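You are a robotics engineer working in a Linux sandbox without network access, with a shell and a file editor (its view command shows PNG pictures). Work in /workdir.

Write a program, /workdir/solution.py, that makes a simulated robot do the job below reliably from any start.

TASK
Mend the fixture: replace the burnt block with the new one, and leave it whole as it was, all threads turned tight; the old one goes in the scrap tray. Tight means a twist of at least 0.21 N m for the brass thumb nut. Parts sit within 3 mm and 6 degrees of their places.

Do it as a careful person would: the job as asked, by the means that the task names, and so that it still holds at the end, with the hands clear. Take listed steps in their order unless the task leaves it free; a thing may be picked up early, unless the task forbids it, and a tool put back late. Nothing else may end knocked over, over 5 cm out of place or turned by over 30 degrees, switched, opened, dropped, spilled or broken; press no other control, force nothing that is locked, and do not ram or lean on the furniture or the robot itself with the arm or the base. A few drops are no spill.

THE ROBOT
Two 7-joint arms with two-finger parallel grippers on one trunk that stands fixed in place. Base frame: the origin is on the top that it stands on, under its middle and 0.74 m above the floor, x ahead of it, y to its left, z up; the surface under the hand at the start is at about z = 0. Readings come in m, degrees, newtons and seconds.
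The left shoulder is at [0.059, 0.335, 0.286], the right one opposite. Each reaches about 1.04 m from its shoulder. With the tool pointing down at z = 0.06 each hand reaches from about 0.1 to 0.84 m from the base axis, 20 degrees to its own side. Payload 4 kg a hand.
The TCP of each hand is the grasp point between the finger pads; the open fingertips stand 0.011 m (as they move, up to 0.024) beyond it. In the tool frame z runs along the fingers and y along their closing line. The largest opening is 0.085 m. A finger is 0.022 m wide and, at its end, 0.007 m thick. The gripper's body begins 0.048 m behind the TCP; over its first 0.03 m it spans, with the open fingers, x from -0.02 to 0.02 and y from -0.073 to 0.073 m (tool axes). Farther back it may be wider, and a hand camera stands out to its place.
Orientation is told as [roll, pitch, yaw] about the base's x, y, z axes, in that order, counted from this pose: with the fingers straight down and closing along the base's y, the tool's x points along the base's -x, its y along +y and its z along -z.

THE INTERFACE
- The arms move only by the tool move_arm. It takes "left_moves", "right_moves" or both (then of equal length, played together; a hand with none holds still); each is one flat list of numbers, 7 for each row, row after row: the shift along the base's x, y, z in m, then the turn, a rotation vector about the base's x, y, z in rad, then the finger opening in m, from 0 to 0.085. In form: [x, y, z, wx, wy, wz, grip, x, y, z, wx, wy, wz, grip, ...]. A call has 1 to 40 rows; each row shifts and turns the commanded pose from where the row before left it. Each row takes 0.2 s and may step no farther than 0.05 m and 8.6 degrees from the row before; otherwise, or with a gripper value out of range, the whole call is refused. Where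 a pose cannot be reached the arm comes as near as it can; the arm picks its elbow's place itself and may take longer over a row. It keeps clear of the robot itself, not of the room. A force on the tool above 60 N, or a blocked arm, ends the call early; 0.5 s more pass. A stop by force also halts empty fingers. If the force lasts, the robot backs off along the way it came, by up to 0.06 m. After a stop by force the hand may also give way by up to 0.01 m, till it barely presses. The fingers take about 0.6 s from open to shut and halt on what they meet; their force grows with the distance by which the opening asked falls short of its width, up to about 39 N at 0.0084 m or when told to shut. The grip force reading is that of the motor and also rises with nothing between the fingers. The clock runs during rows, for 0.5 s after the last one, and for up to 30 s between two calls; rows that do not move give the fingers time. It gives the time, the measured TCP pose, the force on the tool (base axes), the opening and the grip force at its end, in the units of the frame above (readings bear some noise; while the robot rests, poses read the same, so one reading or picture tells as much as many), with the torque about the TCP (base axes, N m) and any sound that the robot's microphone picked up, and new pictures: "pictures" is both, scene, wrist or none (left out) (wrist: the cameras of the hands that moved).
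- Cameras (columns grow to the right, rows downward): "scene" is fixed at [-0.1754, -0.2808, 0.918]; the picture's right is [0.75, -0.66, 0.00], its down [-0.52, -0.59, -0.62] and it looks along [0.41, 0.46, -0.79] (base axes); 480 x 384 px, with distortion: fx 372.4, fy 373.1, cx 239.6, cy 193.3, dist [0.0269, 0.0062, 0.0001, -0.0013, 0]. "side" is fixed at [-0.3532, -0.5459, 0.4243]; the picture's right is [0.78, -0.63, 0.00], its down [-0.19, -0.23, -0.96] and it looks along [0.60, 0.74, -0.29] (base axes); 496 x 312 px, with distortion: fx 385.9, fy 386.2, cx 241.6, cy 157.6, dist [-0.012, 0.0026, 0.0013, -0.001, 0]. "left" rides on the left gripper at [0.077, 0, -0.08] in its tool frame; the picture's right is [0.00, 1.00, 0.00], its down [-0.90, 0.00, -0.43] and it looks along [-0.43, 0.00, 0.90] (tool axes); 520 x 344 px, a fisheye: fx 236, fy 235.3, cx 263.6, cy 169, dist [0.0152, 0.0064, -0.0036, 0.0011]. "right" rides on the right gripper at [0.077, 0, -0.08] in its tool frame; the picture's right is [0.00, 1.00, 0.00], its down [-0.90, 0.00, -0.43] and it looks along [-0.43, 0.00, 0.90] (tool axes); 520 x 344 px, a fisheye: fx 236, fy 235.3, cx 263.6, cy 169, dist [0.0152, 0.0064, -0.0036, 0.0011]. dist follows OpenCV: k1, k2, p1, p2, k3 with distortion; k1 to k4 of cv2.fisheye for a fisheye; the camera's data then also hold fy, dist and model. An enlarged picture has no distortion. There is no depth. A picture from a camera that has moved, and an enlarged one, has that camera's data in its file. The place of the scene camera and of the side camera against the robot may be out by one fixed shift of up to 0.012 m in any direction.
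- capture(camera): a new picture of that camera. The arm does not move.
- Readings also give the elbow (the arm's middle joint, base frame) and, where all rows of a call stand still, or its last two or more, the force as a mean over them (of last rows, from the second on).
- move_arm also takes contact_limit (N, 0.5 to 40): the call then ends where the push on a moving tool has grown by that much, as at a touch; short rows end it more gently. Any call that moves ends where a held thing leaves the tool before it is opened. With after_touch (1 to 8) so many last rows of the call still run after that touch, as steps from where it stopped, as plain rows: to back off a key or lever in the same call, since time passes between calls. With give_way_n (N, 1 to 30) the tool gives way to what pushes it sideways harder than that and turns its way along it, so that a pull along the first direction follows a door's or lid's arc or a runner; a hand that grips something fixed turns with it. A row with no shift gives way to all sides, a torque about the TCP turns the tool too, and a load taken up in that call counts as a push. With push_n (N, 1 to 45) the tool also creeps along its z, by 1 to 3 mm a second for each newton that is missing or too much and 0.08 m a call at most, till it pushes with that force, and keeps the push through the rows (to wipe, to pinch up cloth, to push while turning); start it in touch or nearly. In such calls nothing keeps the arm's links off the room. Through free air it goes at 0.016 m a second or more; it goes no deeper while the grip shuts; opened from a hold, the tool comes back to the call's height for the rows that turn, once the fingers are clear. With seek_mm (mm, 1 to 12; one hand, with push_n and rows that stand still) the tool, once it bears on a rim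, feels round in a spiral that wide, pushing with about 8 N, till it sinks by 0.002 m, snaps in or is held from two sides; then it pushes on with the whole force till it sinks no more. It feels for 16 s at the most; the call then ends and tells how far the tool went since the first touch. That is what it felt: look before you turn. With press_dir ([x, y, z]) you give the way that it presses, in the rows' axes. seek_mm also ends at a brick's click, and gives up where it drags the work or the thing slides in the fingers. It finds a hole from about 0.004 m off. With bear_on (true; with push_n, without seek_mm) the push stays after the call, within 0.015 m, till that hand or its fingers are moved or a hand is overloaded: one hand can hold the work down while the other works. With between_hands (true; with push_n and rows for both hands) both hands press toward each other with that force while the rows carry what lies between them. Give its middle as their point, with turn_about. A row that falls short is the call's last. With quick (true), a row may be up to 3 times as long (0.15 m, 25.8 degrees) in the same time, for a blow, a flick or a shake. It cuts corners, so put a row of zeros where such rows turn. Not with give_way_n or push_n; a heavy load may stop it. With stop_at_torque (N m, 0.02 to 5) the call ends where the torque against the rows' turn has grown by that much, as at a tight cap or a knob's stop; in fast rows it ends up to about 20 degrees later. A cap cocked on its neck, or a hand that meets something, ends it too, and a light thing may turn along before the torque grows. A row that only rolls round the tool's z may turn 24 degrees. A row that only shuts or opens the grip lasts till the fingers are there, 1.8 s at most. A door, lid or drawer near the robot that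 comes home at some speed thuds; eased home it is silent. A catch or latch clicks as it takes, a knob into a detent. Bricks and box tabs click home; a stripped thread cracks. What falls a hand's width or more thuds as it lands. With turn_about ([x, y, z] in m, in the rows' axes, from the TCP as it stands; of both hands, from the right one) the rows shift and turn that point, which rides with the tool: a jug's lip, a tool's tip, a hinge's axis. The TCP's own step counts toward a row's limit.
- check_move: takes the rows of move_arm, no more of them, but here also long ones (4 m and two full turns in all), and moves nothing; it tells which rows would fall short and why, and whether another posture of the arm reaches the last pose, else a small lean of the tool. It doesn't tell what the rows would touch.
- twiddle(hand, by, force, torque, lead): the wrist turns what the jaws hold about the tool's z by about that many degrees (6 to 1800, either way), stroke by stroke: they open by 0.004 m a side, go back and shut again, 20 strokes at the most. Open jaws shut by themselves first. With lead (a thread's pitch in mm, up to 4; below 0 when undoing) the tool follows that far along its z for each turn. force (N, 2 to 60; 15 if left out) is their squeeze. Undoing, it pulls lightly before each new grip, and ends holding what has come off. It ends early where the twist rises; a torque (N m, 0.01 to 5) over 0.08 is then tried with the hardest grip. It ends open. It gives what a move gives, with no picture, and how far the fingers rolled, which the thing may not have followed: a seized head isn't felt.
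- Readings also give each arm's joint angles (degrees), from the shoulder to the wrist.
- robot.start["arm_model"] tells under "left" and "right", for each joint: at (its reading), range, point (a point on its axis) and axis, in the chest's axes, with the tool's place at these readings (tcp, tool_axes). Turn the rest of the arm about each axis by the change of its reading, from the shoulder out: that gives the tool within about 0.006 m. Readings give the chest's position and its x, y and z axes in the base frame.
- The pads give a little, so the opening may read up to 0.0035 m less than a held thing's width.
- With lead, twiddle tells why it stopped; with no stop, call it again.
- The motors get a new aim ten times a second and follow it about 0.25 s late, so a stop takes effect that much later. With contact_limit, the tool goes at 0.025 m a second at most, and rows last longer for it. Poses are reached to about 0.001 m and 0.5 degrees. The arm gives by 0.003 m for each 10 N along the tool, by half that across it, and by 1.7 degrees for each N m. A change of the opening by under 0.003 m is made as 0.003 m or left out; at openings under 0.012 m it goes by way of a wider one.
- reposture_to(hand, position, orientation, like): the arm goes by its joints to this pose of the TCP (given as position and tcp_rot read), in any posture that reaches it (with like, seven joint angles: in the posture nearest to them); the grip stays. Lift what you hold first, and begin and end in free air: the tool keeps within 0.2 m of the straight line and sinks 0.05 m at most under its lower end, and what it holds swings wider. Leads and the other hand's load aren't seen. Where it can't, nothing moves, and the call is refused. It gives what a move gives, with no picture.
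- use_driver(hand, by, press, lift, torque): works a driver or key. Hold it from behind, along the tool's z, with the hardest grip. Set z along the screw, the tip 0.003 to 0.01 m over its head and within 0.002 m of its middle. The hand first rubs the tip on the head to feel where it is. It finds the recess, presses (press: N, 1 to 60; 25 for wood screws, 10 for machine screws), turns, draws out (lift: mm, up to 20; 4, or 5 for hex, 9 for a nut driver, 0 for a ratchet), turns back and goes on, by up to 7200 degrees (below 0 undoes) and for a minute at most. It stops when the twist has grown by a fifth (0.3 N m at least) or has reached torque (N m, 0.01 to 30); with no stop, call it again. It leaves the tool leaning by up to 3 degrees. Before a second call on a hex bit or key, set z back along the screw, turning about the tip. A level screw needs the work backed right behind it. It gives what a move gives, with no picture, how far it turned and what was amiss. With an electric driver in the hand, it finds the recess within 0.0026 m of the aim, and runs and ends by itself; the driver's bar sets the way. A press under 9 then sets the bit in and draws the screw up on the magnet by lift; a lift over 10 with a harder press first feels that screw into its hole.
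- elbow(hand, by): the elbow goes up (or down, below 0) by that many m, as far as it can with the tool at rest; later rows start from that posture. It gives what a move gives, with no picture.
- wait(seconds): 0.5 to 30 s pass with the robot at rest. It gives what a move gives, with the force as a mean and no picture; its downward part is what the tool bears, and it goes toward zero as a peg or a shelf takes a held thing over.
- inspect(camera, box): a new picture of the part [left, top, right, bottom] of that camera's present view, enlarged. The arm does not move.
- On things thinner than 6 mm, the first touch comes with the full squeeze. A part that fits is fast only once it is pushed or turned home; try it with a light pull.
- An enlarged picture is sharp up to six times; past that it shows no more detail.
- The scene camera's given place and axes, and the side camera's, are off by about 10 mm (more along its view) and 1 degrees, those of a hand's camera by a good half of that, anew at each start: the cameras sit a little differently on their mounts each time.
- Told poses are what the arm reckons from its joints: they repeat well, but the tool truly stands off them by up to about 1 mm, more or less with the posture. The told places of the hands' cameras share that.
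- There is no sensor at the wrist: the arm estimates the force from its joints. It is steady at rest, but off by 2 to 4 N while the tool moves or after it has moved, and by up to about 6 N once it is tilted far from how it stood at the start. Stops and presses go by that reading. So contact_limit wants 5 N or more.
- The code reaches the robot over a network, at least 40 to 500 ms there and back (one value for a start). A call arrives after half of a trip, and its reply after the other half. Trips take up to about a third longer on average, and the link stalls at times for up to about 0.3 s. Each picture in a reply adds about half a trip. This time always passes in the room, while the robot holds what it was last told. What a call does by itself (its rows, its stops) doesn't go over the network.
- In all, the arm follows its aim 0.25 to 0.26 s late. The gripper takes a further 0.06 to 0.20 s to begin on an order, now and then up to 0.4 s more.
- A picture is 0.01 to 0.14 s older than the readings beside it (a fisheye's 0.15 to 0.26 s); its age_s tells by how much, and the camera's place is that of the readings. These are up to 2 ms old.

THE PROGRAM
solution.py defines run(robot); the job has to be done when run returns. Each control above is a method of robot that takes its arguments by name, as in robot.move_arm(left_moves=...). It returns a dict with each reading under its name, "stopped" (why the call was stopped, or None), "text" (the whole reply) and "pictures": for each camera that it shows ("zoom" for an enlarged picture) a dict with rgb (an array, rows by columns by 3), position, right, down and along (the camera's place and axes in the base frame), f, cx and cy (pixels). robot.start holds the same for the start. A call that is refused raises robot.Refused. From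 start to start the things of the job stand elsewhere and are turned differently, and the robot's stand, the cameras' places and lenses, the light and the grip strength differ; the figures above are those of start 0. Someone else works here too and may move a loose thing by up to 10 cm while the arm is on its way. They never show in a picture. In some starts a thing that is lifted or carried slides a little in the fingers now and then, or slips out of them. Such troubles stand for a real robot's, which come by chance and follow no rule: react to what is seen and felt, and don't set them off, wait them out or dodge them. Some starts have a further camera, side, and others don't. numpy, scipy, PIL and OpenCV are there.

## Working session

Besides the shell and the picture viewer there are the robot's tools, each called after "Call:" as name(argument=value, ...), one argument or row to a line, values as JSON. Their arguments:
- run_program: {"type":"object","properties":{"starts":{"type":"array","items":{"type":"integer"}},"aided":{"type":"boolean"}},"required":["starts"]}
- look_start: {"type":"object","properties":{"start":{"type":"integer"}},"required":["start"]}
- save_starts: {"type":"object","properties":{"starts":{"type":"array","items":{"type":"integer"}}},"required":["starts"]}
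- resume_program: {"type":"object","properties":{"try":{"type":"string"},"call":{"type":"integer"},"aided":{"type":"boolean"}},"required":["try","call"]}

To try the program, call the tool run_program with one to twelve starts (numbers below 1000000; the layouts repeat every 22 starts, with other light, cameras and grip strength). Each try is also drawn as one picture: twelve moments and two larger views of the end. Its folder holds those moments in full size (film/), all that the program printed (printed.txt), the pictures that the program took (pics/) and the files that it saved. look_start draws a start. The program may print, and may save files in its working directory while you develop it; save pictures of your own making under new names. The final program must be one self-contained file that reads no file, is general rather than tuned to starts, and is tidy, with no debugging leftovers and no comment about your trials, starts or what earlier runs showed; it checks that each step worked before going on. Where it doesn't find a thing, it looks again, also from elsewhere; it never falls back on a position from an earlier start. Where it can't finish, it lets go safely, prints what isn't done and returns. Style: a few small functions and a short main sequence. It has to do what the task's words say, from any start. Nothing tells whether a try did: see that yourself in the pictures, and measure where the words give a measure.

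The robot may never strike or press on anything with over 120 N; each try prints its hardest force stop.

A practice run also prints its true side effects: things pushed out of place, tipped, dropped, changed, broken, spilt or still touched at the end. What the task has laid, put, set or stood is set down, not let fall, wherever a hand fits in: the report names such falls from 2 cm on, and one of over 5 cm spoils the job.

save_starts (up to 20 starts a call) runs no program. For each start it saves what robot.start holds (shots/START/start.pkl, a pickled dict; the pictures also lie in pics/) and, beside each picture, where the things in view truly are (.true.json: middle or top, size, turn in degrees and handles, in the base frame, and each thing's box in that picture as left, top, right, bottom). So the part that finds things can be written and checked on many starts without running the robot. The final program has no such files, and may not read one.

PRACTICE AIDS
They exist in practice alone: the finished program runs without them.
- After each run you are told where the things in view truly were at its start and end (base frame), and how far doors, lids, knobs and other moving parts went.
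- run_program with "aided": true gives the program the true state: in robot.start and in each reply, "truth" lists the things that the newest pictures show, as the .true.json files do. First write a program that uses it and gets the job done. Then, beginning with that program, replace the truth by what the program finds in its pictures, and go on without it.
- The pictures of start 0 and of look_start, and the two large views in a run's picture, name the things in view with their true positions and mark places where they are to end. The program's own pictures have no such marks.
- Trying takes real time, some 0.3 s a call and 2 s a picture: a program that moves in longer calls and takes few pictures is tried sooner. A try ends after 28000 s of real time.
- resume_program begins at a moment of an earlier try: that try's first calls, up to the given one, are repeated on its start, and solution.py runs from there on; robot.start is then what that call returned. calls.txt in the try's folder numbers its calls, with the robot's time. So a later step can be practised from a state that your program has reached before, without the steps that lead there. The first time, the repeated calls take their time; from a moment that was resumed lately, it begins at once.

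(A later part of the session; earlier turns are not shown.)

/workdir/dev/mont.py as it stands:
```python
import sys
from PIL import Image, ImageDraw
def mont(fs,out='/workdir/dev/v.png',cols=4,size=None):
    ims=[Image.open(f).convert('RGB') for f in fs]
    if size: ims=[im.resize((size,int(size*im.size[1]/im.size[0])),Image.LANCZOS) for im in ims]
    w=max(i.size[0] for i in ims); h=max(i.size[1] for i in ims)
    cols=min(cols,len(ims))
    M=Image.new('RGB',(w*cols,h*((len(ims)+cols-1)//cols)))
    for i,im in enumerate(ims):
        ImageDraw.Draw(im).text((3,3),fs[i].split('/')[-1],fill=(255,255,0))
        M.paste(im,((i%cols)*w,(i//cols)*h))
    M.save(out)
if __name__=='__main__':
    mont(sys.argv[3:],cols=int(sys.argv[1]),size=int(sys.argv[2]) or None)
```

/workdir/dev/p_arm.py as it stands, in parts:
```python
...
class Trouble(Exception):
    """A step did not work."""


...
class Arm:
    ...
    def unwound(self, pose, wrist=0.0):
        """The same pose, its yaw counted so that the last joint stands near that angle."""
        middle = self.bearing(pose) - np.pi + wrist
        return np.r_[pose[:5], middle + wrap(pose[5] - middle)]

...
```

View /workdir/dev/v.png

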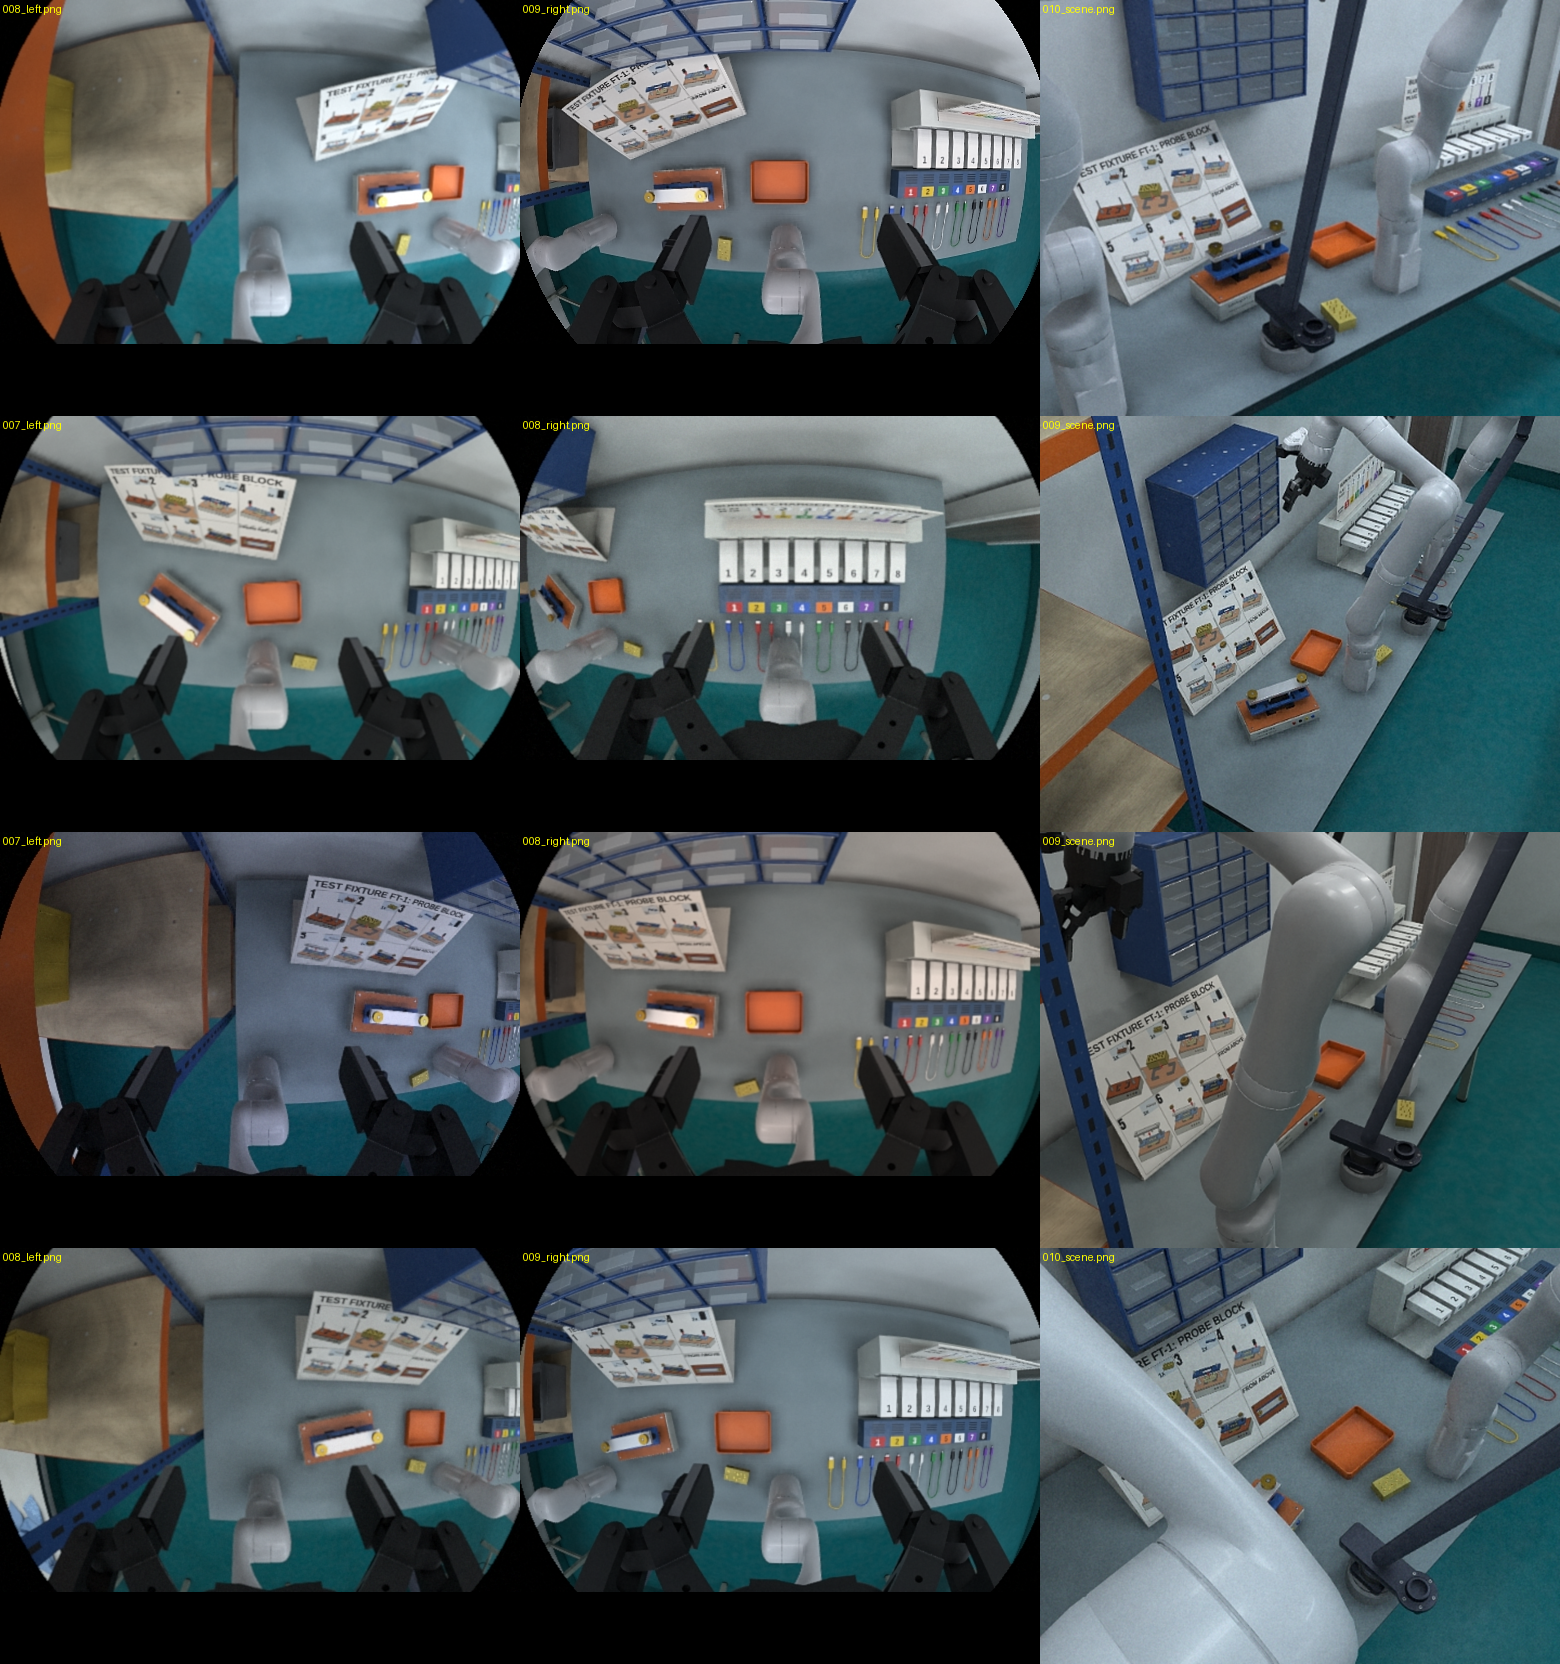

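```bash
cd /workdir; python3 -c "
import pickle,numpy as np
st=pickle.load(open('shots/0/start.pkl','rb'))
for s in ('left','right'):
    m=st['arm_model'][s]
    for k,v in m.items(): print(s,k,v)
print(st.keys())
"; cat runs/011_start19/printed.txt | cut -c1-260; cat runs/011_start4/printed.txt | cut -c1-300 | tail -22
```

```text
left at [-10.43, 4.63, 24.24, 88.76, -1.96, 87.09, -145.25]
left range [[-175.0, 175.0], [-126.0, 126.0], [-175.0, 175.0], [2.0, 145.0], [-175.0, 175.0], [-117.0, 117.0], [-175.0, 175.0]]
left point [[0.06, 0.33, -0.1283], [0.059, 0.3353, 0.0], [0.0746, 0.3446, 0.2097], [0.0949, 0.3425, 0.4192], [0.2696, 0.4557, 0.4082], [0.3567, 0.5157, 0.4027], [0.3567, 0.5153, 0.2352]]
left axis [[0.0, 0.0, -1.0], [-0.181, 0.9835, 0.0], [0.0793, 0.0146, 0.9967], [-0.5674, 0.8228, 0.0331], [0.8211, 0.5684, -0.052], [-0.5692, 0.8222, -0.001], [-0.0004, -0.0015, -1.0]]
left slides [False, False, False, False, False, False, False]
left tcp [0.3567, 0.5151, 0.0932]
left tool_axes [[-1.0, 0.001, 0.0004], [0.001, 1.0, -0.0015], [-0.0004, -0.0015, -1.0]]
right at [51.53, 25.45, 2.11, 74.57, -0.92, 79.98, 130.57]
right range [[-175.0, 175.0], [-126.0, 126.0], [-175.0, 175.0], [2.0, 145.0], [-175.0, 175.0], [-117.0, 117.0], [-175.0, 175.0]]
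right point [[0.06, -0.33, -0.1283], [0.0642, -0.3333, 0.0], [0.1254, -0.2665, 0.19], [0.1768, -0.1916, 0.3799], [0.3054, -0.0315, 0.3436], [0.373, 0.0479, 0.3252], [0.3729, 0.048, 0.1577]]
right axis [[0.0, 0.0, 1.0], [-0.7829, 0.6221, 0.0], [-0.2673, -0.3364, -0.903], [-0.7617, 0.6477, -0.0158], [-0.64, -0.7485, 0.1737], [-0.76, 0.6499, 0.0], [-0.0002, -0.0002, 1.0]]
right slides [False, False, False, False, False, False, False]
right tcp [0.3729, 0.0481, 0.0157]
right tool_axes [[-1.0, -0.0006, -0.0002], [-0.0006, 1.0, 0.0002], [0.0002, 0.0002, -1.0]]
dict_keys(['stopped', 'text', 'time', 'left_position', 'left_tcp_rot', 'left_force', 'left_wrist_torque', 'left_opening', 'left_gripper_force', 'left_joint angles', 'left_elbow', 'right_position', 'right_tcp_rot', 'right_force', 'right_wrist_torque', 'right_opening', 'right_gripper_force', 'right_joint angles', 'right_elbow', 'chest position', 'chest axes', 'pictures', 'arm_model'])
   l 0.0 [0.3438 0.152  0.407 ] [ 0.0e+00  1.0e-01 -3.6e+02] F [0. 0. 0.] o 0.0852 0.0 q [ 11   4 -22  85   1  92 146] 
   r 0.0 [ 0.4025 -0.2228  0.3632] [0. 0. 0.] F [0. 0. 0.] o 0.0852 0.0 q [-40  27 -88  88  27  91 133] 
   l 5.2 [0.27   0.3301 0.4502] [   0.2    0.  -180. ] F [ 1.6 -0.9 -0.6] o 0.0852 0.1 q [-21 -14 -14  91  -3 102   7] 
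   l 7.0 [0.2901 0.3305 0.5797] [ 1.0e-01  2.0e+01 -1.8e+02] F [-0.7 -0.4  0.1] o 0.0852 0.1 q [ -1 -18   0  72   0 106   1] 
   r 12.5 [ 0.2695 -0.3307  0.4507] [ 1.000e-01  2.000e-01 -1.804e+02] F [-0.5 -0.1  0.4] o 0.0852 0.1 q [-130   16 -145   91   10  102  -14] 
   r 19.8 [ 0.2898 -0.3295  0.5796] [ 1.00e-01  2.01e+01 -1.80e+02] F [-0.7  1.2 -0.7] o 0.0852 0.1 q [ -1 -18   0  72   0 106   1] 
{'name': 'new block', 'centre': [0.08, -0.208, 0.015], 'size': [0.072, 0.04, 0.03], 'yaw': -110.0, 'tilt': 0, 'foot_top_z': [0.0, 0.03]}
   check left [ 0.08  -0.208  0.03   0.     0.    -5.061] left hand would fall short: row 4, 5 (row 4: the arm would meet the other arm; short by 0.038 m and 6.0 degrees; no clear posture reaches the last pos
   check left [ 0.08  -0.208  0.03   0.     0.    -1.92 ] left hand would fall short: row 4 (row 4: the arm would meet the other arm; short by 0.153 m and 0.0 degrees; another posture of the arm reaches the l
   check left [ 0.08  -0.208  0.03   0.     0.    -6.632] left hand would fall short: row 6, 7 (row 6: the arm would meet the other arm; short by 0.02 m and 6.0 degrees; no clear posture reaches the last pose
   check left [ 0.08  -0.208  0.03   0.     0.    -3.491] left hand would fall short: row 3, 4 (row 3: the arm would meet the other arm; short by 0.022 m and 1.0 degrees; no clear posture reaches the last pos
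RESULT none
   check right [ 0.038  0.203  0.03   0.     0.    -1.798] right hand would fall short: row 3, 4 (row 3: the arm would meet the other arm; short by 0.041 m and 4.0 degrees; no clear posture reaches the last po
   r 24.9 [0.0378 0.2033 0.0899] [-0.1  0.2 77.3] F [ 2.  -1.   1.1] o 0.0603 0.3 q [ 72  49 -36  84  32  58 141] 
   r 26.1 [0.0382 0.2036 0.0299] [-0.1  0.2 77.2] F [ 1.  -0.4 -0.8] o 0.0603 0.1 q [ 74  54 -33  86  35  51 138] 
   r 27.1 [0.0378 0.2032 0.03  ] [ 0.1  0.2 77.2] F [-0.1 -0.5  0.5] o 0.04 44.0 q [ 74  54 -34  86  35  51 138] 
REL 0 grip [ 0. -0. 15.] 0 0 [0.038, 0.203, 0.015] 0.04
   r 28.7 [0.0375 0.203  0.2047] [ 0.   0.3 77.2] F [ 1.2 -0.1 -1.2] o 0.04 43.7 q [ 70  42 -42  75  27  73 145] 
REL 0 up [-0. -0. 15.] 0 0 [0.038, 0.203, 0.19] 0.04
   r 32.5 [0.1009 0.1849 0.2056] [ -0.1   0.  -47.8] F [-0.9  0.7 -1.1] o 0.04 43.9 q [ 79  33 -10  80   6  67  42] 
   r 33.3 [0.101  0.185  0.2052] [ -0.1   0.  -47.7] F [-1.   0.7 -1. ] o 0.04 43.9 q [ 79  34 -10  80   6  67  42] 
REL 0 far [ 0.  0. 15.] 0 0 [0.101, 0.185, 0.19] 0.04
   r 38.6 [0.0109 0.2113 0.2046] [1.000e-01 0.000e+00 1.311e+02] F [ 0.7 -0.4 -2.3] o 0.04 43.9 q [ 63  63 -86  73  62  94 175] 
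   r 39.4 [0.011  0.2112 0.205 ] [1.00e-01 0.00e+00 1.31e+02] F [ 1.  -0.7 -2.2] o 0.04 43.2 q [ 63  62 -86  73  62  94 175] 
REL 0 back [ 0.  0. 15.] 0 0 [0.011, 0.211, 0.19] 0.04
   r 40.8 [0.0112 0.2111 0.1845] [1.00e-01 0.00e+00 1.31e+02] F [ 0.8 -0.8 -0.6] o 0.04 43.8 q [ 63  64 -85  74  63  92 174] 
REL 0 down [-0.  0. 15.] 0 0 [0.011, 0.211, 0.17] 0.04
   r 41.9 [0.0111 0.2111 0.1848] [1.00e-01 0.00e+00 1.31e+02] F [ 0.6 -0.8  0.7] o 0.0601 0.0 q [ 63  64 -85  74  63  92 174]  heard: thud
   r 42.6 [0.0111 0.2112 0.1891] [  0.2   0.  131. ] F [ 0.9 -1.  -0.4] o 0.0601 0.1 q [ 63  64 -85  74  63  92 175] 
   check right [ 0.01   0.212  0.03   0.     0.    -0.855] right hand would fall short: row 1 (row 1: the arm would meet the other arm; short by 0.004 m and 0.0 degrees; another posture of the arm reaches the 
   check right [ 0.01   0.212  0.03   0.     0.    -3.997] right hand would fall short: row 1, 8, 9, 10 (row 1: the arm would meet the other arm; short by 0.004 m and 0.0 degrees; another posture of the arm re
   check right [0.01  0.212 0.03  0.    0.    0.716] right hand would fall short: row 1 (row 1: the arm would meet the other arm; short by 0.004 m and 0.0 degrees; another posture of the arm reaches the 
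   check right [ 0.01   0.212  0.03   0.     0.    -2.426] right hand would fall short: row 1, 8 (row 1: the arm would meet the other arm; short by 0.004 m and 0.0 degrees; another posture of the arm reaches t
RESULT none
```

```bash
cd /workdir; grep -n -B3 -A3 "left the tool" runs/011_start8/printed.txt | cut -c1-260;  grep -n -B3 -A3 "left the tool" runs/011_start15/printed.txt | cut -c1-260; sed -n 28,40p runs/011_start8/calls.txt | cut -c1-200; python3 dev/mont.py 1 0 runs/011_start8/film.png; python3 -c "
from PIL import Image; print(Image.open('/workdir/runs/011_start8/film.png').size)"; ls runs/011_start8/film
```

```text
29-REL 1 up [ 1.  0. 14.] 0 0 [-0.004, -0.222, 0.19] 0.0399
30-   l 53.0 [ 0.2206 -0.1499  0.2043] [ 1.000e-01 -1.000e-01 -4.312e+02] F [-0.5 -2.   0.7] o 0.0399 48.1 q [ 45  40 -46  82  29  71 156] 
31-REL 1 far [ 1.  1. 14.] 0 0 [0.221, -0.149, 0.19] 0.0399
32:   l 55.0 [-0.0012 -0.1472  0.204 ] [ 4.000e-01 -1.000e-01 -4.312e+02] F [ 1.1 -1.1  0.7] o 0.0201 0.0 q [ 70  36 -46  87  28  68 130] stopped in row 7 (left hand): the held thing left the tool; the commanded pose is now the measured one heard: thud
33-REL 1 back [ -8.  49. 189.] 0 0 [0.049, -0.139, 0.015] 0.0201
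34-   l 56.4 [-0.0017 -0.1472  0.2041] [ 4.000e-01 -1.000e-01 -4.312e+02] F [0.2 0.  0.9] o 0.06 0.1 q [ 70  36 -46  87  28  68 130] 
35-   l 57.4 [-0.0009 -0.1468  0.1995] [ 4.000e-01 -1.000e-01 -4.312e+02] F [-0.1 -1.1  1.6] o 0.06 0.2 q [ 70  37 -46  88  28  68 130] 
71-   l 109.1 [ 0.0635 -0.198   0.0306] [   0.    -0.3 -116.8] F [-0.7 -0.3  0.4] o 0.0602 0.1 q [  95   48    9   89  -10   43 -144] 
72-   l 110.5 [ 0.0634 -0.1975  0.0306] [-1.000e-01 -3.000e-01 -1.169e+02] F [-1.1  0.   1.1] o 0.04 46.8 q [  95   48    9   89  -10   43 -144] 
73-REL 4 grip [-1. -0. 16.] 0 0 [0.063, -0.198, 0.015] 0.04
74:   l 112.3 [ 0.0631 -0.1976  0.1786] [   0.    -0.3 -116.9] F [-0.5 -0.8  0.2] o 0.0198 0.1 q [  96   36   12   81   -8   64 -146] stopped in row 5 (left hand): the held thing left the tool; the commanded pose is now the measured one
75-REL 4 up [  0.   1. 164.] 0 -12 [0.064, -0.199, 0.015] 0.0198
76-   l 113.8 [ 0.0631 -0.1976  0.1787] [   0.    -0.3 -116.9] F [-0.6 -0.7  0.3] o 0.0602 0.0 q [  96   36   12   81   -8   64 -146] 
77-   l 114.9 [ 0.0633 -0.1974  0.2007] [   0.    -0.3 -116.9] F [-0.2 -0.6 -1.6] o 0.0602 0.0 q [  96   34   12   79   -7   67 -147] 
28 50.4 s move_arm
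29 53.0 s move_arm
30 55.0 s move_arm
31 56.4 s move_arm
32 57.4 s move_arm
33 57.7 s capture
34 58.2 s capture
35 58.7 s check_move
36 65.1 s move_arm
37 65.4 s capture
38 66.8 s move_arm
39 68.2 s move_arm
40 70.0 s move_arm
(1280, 1000)
00_0s.png
01_13s.png
02_26s.png
03_42s.png
04_55s.png
05_65s.png
06_77s.png
07_85s.png
08_96s.png
09_114s.png
10_129s.png
11_132s.png
```

```bash
cd /workdir; mkdir -p dev/old; mv dev/e[1-6].py dev/lib0.py dev/m_*.png dev/old/; cp dev/p_arm.py dev/old/p_arm0.py
cat > dev/p0.py <<'EOF'
import cv2
import numpy as np
from scipy import ndimage
from scipy.spatial.transform import Rotation

# A pose is [x, y, z, roll, pitch, yaw] in m and rad, a frame is its 4 x 4 matrix. In the hand's frame the
# fingers point along -z and close along y, and the camera stands out toward -x.
OPEN = 0.085
FEET = np.array([[0.06, 0.33], [0.06, -0.33]])


class Trouble(Exception):
    """A step did not work."""


def wrap(angle):
    return (angle + np.pi) % (2 * np.pi) - np.pi


def frame(pose):
    pose = np.asarray(pose, float)
    matrix = np.tile(np.eye(4), pose.shape[:-1] + (1, 1))
    matrix[..., :3, :3], matrix[..., :3, 3] = Rotation.from_euler('xyz', pose[..., 3:]).as_matrix(), pose[..., :3]
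    return matrix


def shift(x=0.0, y=0.0, z=0.0, roll=0.0, pitch=0.0, yaw=0.0):
    return frame([x, y, z, roll, pitch, yaw])


def pose_of(matrix):
    return np.r_[matrix[:3, 3], Rotation.from_matrix(matrix[:3, :3]).as_euler('xyz')]


def placed(matrix, points):
    return points @ np.swapaxes(matrix[..., :3, :3], -1, -2) + matrix[..., None, :3, 3]


def raised(pose, by):
    return pose + [0, 0, by, 0, 0, 0]


def grid(*values):
    return np.stack(np.meshgrid(*values, indexing='ij'), -1).reshape(-1, len(values))


def circle(radius, z, count):
    angles = np.arange(count) * 2 * np.pi / count
    return np.c_[radius * np.cos(angles), radius * np.sin(angles), np.full(count, z)]
EOF
cat > dev/p1.py <<'EOF'


class Arm:
    """One arm: its readings, a rough model of its reach, and its moves."""

    def __init__(self, robot, side):
        self.robot, self.side, self.sense = robot, side, 1 if side == 'right' else -1
        model = robot.start['arm_model'][side]
        points = np.array(model['point'] + [model['tcp']]) + robot.start['chest position']
        self.shoulder = np.r_[points[0, :2], points[1, 2]]
        self.links = np.linalg.norm(points[[3, 5, 7]] - points[[1, 3, 5]], axis=1)
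        self.gap, self.parked = OPEN, False
        self.read(robot.start, new_aim=True)

    def read(self, reply, new_aim=False):
        get = lambda name: np.array(reply[f'{self.side}_{name}'])
        self.reply, self.joints, self.opening = reply, np.radians(get('joint angles')), float(get('opening'))
        self.pose = self.unwound(np.r_[get('position'), np.radians(get('tcp_rot'))], self.sense * self.joints[6])
        if new_aim or reply['stopped']:
            self.aim = self.pose.copy()
        log_reply(self, reply) #DBG
        return not reply['stopped']

    def bearing(self, pose):
        wrist = pose[:3] + self.links[2] * frame(pose)[:3, 2] - self.shoulder
        return np.arctan2(wrist[1], wrist[0])

    def unwound(self, pose, wrist=0.0):
        """The same pose, its yaw counted so that the last joint stands near that angle."""
        middle = self.bearing(pose) - np.pi + wrist
        return np.r_[pose[:5], middle + wrap(pose[5] - middle)]

    def posture(self, hands):
        """Joint angles with the elbow up for frames of the hand, and how far they stay from their ends."""
        upper, fore, hand = self.links
        wrist = hands[..., :3, 3] + hand * hands[..., :3, 2] - self.shoulder
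        span, bearing = np.linalg.norm(wrist, axis=-1), np.arctan2(wrist[..., 1], wrist[..., 0])
        elbow = np.arccos(np.clip((span ** 2 - 0.025 ** 2 - upper ** 2 - fore ** 2) / (2 * upper * fore), -1, 1))
        lean = np.arccos(wrist[..., 2] / span) - np.arctan2(fore * np.sin(elbow), upper + fore * np.cos(elbow))
        forearm = Rotation.from_euler('ZY', np.stack([bearing, lean + elbow], -1)).as_matrix()
        rest = np.swapaxes(forearm, -1, -2) @ hands[..., :3, :3] * [1, -1, -1]
        twist, bend = np.arctan2(rest[..., 1, 2], rest[..., 0, 2]), np.arccos(np.clip(rest[..., 2, 2], -1, 1))
        roll = np.arctan2(rest[..., 2, 1], -rest[..., 2, 0])
        joints = np.stack([self.sense * bearing, lean, 0 * lean, elbow, -self.sense * twist, bend, -self.sense * roll], -1)
        margins = [2 * (np.radians(145) - elbow), elbow - 0.25, 2.04 - bend, bend - 0.15, 1.6 - abs(twist), 2.95 - abs(roll)]
        return joints, np.min(margins, axis=0)

    def rows(self, path, gap, step, turn):
        rows, here = [], self.aim
        for goal in path:
            count = max(np.linalg.norm((goal - here)[:3]) / step, np.abs(goal - here)[3:].sum() / turn)
            poses = np.linspace(here, goal, int(count) + 2)
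            turns = Rotation.from_euler('xyz', poses[:, 3:])
            rows += np.c_[np.diff(poses[:, :3].round(4), axis=0), (turns[1:] * turns[:-1].inv()).as_rotvec(),
                          np.full(len(poses) - 1, gap)].tolist()
            here = goal
        return rows

    def move(self, *path, gap=None, step=0.045, turn=0.145, **options):
        """Moves through the poses; False if it was stopped or fell short."""
        self.gap = self.gap if gap is None else gap
        rows, self.aim = self.rows(path, self.gap, step, turn), path[-1]
        for i in range(0, len(rows), 40):
            if not self.read(self.robot.move_arm(**{self.side + '_moves': sum(rows[i:i + 40], [])}, **options)):
                return False
            if 'short' in self.reply['text']:
                return not self.read(self.reply, new_aim=True)
        return True

    def grip(self, gap):
        self.move(self.aim, gap=gap)

    def can(self, *path, gap=None):
        rows = self.rows(path, self.gap if gap is None else gap, 0.3, 0.8)
        text = self.robot.check_move(**{self.side + '_moves': sum(rows[:40], [])})['text']
        if 'fall short' in text: log('   check', self.side, len(rows), path[-1].round(3), text[:170]) #DBG
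        return 'fall short' not in text

    def reposture(self, pose):
        like = np.degrees(self.posture(frame(pose))[0])
        self.read(self.robot.reposture_to(hand=self.side, position=pose[:3].tolist(), like=like.tolist(),
                                          orientation=np.degrees(wrap(pose[3:])).tolist()), new_aim=True)

    def facing(self, bearing, radius, z, pitch=0.0):
        """A pose beside the arm's own foot, the camera outward."""
        place = self.shoulder[:2] + radius * np.array([np.cos(bearing), np.sin(bearing)])
        return self.unwound(np.r_[place, z, 0, pitch, bearing + np.pi])

    def draw_in(self):
        """Brings the hand back from the furniture and up over the arm's own foot."""
        self.read(self.robot.elbow(hand=self.side, by=0.2), new_aim=True)
        home = self.facing(0, 0.21, 0.45)
        near = np.r_[min(self.aim[0], home[0]), self.aim[1], max(self.aim[2], 0.38), self.aim[3:]]
        near[5] = 0.75 * near[5] + 0.25 * (self.bearing(near) - np.pi)
        self.move(near, np.r_[home[0], (near[1:] + home[1:]) / 2], home, gap=0.02)
        self.reposture(home)

    def park(self):
        if not self.parked:
            self.reposture(self.facing(0, 0.25, 0.67, 0.55))
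        self.parked = True
EOF
cat > dev/dbg.py <<'EOF'
import time, pickle
import numpy as np
np.set_printoptions(suppress=True, linewidth=200)
_f = open('log.txt', 'w')
def log(*a): print(*a, file=_f, flush=True)
TRUTH = {}
def note_truth(reply):
    seen = {}
    for t in reply.get('truth', []) or []:
        if 'drawer' not in t['name']: seen.setdefault(t['name'], []).append(t)
    TRUTH.update(seen)
def log_reply(arm, reply):
    note_truth(reply)
    get = lambda n: np.array(reply[arm.side + '_' + n])
    extra = [l for l in reply['text'].split('\n') if not l.startswith(('left_', 'right_', 'chest', 'time', 'stop'))]
    log('  ', arm.side[0], reply['time'], (arm.pose[:3] * 1000).round(1), np.degrees(arm.pose[3:]).round(1), 'F', get('force'), 'T', get('wrist_torque')[2], 'o', round(arm.opening * 1000, 1), get('gripper_force'),
        'q', get('joint angles').round().astype(int), reply['stopped'] or '', *[e[:300] for e in extra])
EOF
cat > dev/e7.py <<'EOF'
def zoom(robot, arm, centre, half):
    pic = robot.start['pictures'][arm.side]
    H = frame(arm.pose)
    cam = H[:3,3] + H[:3,:3] @ [-0.077,0,0.08]
    R = H[:3,:3] @ np.array([[0,1,0],[0.9,0,0.43],[0.43,0,-0.9]]).T
    p = (centre + grid([-half,half],[-half,half],[0.0]) - cam) @ R
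    r = np.hypot(p[:,0],p[:,1]); th = np.arctan2(r,p[:,2])
    uv = p[:,:2]/r[:,None]*th[:,None]*pic['f'] + [pic['cx'],pic['cy']]
    h,w = pic['rgb'].shape[:2]
    box = np.r_[np.clip(uv.min(0),0,[w,h]), np.clip(uv.max(0),0,[w,h])].round().astype(int).tolist()
    r = robot.inspect(camera=arm.side, box=box); note_truth(r)
    z = r['pictures']['zoom']
    log('zoom', box, z['rgb'].shape, z['f'])
def run(robot):
    arms = [Arm(robot, s) for s in ('left', 'right')]
    for a in arms: a.draw_in()
    for a in arms: note_truth(robot.capture(camera=a.side))
    for a in arms: a.park()
    fx = TRUTH['fixture base'][0]; c = np.array(fx['centre']); yaw = np.radians(fx['yaw'])
    B = shift(c[0], c[1], 0, yaw=yaw)
    def score(a):
        ms = []
        for x, z in ((-0.075, 0.111), (0.075, 0.111), (0, 0.08)):
            p = placed(B, np.array([[x, 0, z]]))[0]
            ms.append(a.posture(frame(np.r_[p, 0, 0, a.bearing(np.r_[p,0,0,0]) + np.pi]))[1])
        return min(ms)
    sc = [score(a) for a in arms]; log('scores', sc)
    a = arms[0] if sc[0] > min(0.2, sc[1]) else arms[1]
    b = a.bearing(np.r_[c, 0, 0, 0]); b = np.sign(b) * np.clip(abs(b), 0.8, 1.2)
    a.reposture(a.facing(b, 0.3, 0.27))
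    log('model', np.degrees(a.posture(frame(a.pose))[0]).round())
    mid = a.unwound(np.r_[c[:2], 0.24, 0, 0, a.bearing(np.r_[c, 0, 0, 0]) + np.pi])
    a.move(mid, gap=OPEN)
    for d in (0, -2.1, 2.1):
        p = mid + [0, 0, 0, 0, 0, d]
        if not a.can(p): continue
        a.move(p, p, turn=0.2)
        log('model', np.degrees(a.posture(frame(a.pose))[0]).round())
        zoom(robot, a, np.r_[c[:2], 0.052], 0.11)
        if d == 0: robot.capture(camera=a.side)
    for x in (-0.075, 0.075):
        p = a.unwound(np.r_[placed(B, np.array([[x, 0, 0.21]]))[0], 0, 0, a.bearing(np.r_[c, 0, 0, 0]) + np.pi + 1.0])
        if not a.can(p): continue
        a.move(p, p)
        zoom(robot, a, np.r_[p[:2], 0.136], 0.025)
        zoom(robot, a, np.r_[c[:2], 0.052], 0.11)
    p = a.unwound(np.r_[c[:2], 0.3, 0.2, 0.4, a.aim[5]])
    if a.can(p):
        a.move(p); log('model', np.degrees(a.posture(frame(a.pose))[0]).round())
    print(a.side, np.round(sc, 2), a.reply['time'])
EOF
cat dev/dbg.py dev/p0.py dev/p1.py dev/e7.py > solution.py
cat > /tmp/t.py <<'EOF'
import pickle,sys
exec(open('/workdir/dev/p0.py').read()); exec(open('/workdir/dev/p1.py').read())
log_reply=lambda *a:None
class R: pass
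for s in (0,3,5):
    r=R(); r.start=pickle.load(open(f'/workdir/shots/{s}/start.pkl','rb'))
    for side in ('left','right'):
        a=Arm(r,side); j,m=a.posture(frame(a.pose)); print(side,a.links,np.degrees(j).round(),np.degrees(a.joints).round(),m)
for p in (a.facing(0,0.21,0.45),a.facing(0,0.25,0.67,0.55),a.facing(1,.3,.27),a.facing(1,.245,.03),a.facing(1,.192,.125)): j,m=a.posture(frame(p)); print(np.degrees(j).round(),m)
EOF
python3 /tmp/t.py
```

```text
left [0.42079602 0.31434015 0.30950058] [ -32.    5.    0.   88.   -0.   87. -148.] [ -10.    5.   24.   89.   -2.   87. -145.] 0.3688676224421199
right [0.42081072 0.31439908 0.30950008] [ 50.  25.   0.  75.  -0.  80. 130.] [ 52.  25.   2.  75.  -1.  80. 131.] 0.6451511303164501
left [0.42076069 0.31442018 0.30950008] [-90.   4.   0.  88.  -0.  88. -90.] [-88.   4.   3.  88.  -0.  88. -90.] 0.5037608110998881
right [0.4207746  0.3143415  0.30950027] [ 50.  25.   0.  75.   0.  80. 130.] [ 53.  25.   4.  75.  -2.  80. 132.] 0.6483254147398245
left [0.42076764 0.31446103 0.30950016] [ 32.   3.   0.  80.  -0.  96. 148.] [ 26.   4.  -7.  80.   0.  96. 147.] 0.35989700842782324
right [0.42089393 0.3144586  0.30950132] [ 18.   7.   0.  82.  -0.  92. 162.] [-33.  16. -68.  80.  15.  94. 146.] 0.12198427732275796
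[  0. -13.  -0.  92.   0. 102.   0.] 0.26501213546718994
[  0. -16.  -0.  55.  -0. 109.   0.] 0.14124547438784618
[ 57.   2.   0. 112.   0.  66.   0.] 0.8871728885048396
[ 57.  30.   0. 144.   0.   6.   0.] -0.036701701055923255
[ 57.   4.   0. 145.   0.  30.   0.] -0.011626062671922455
```

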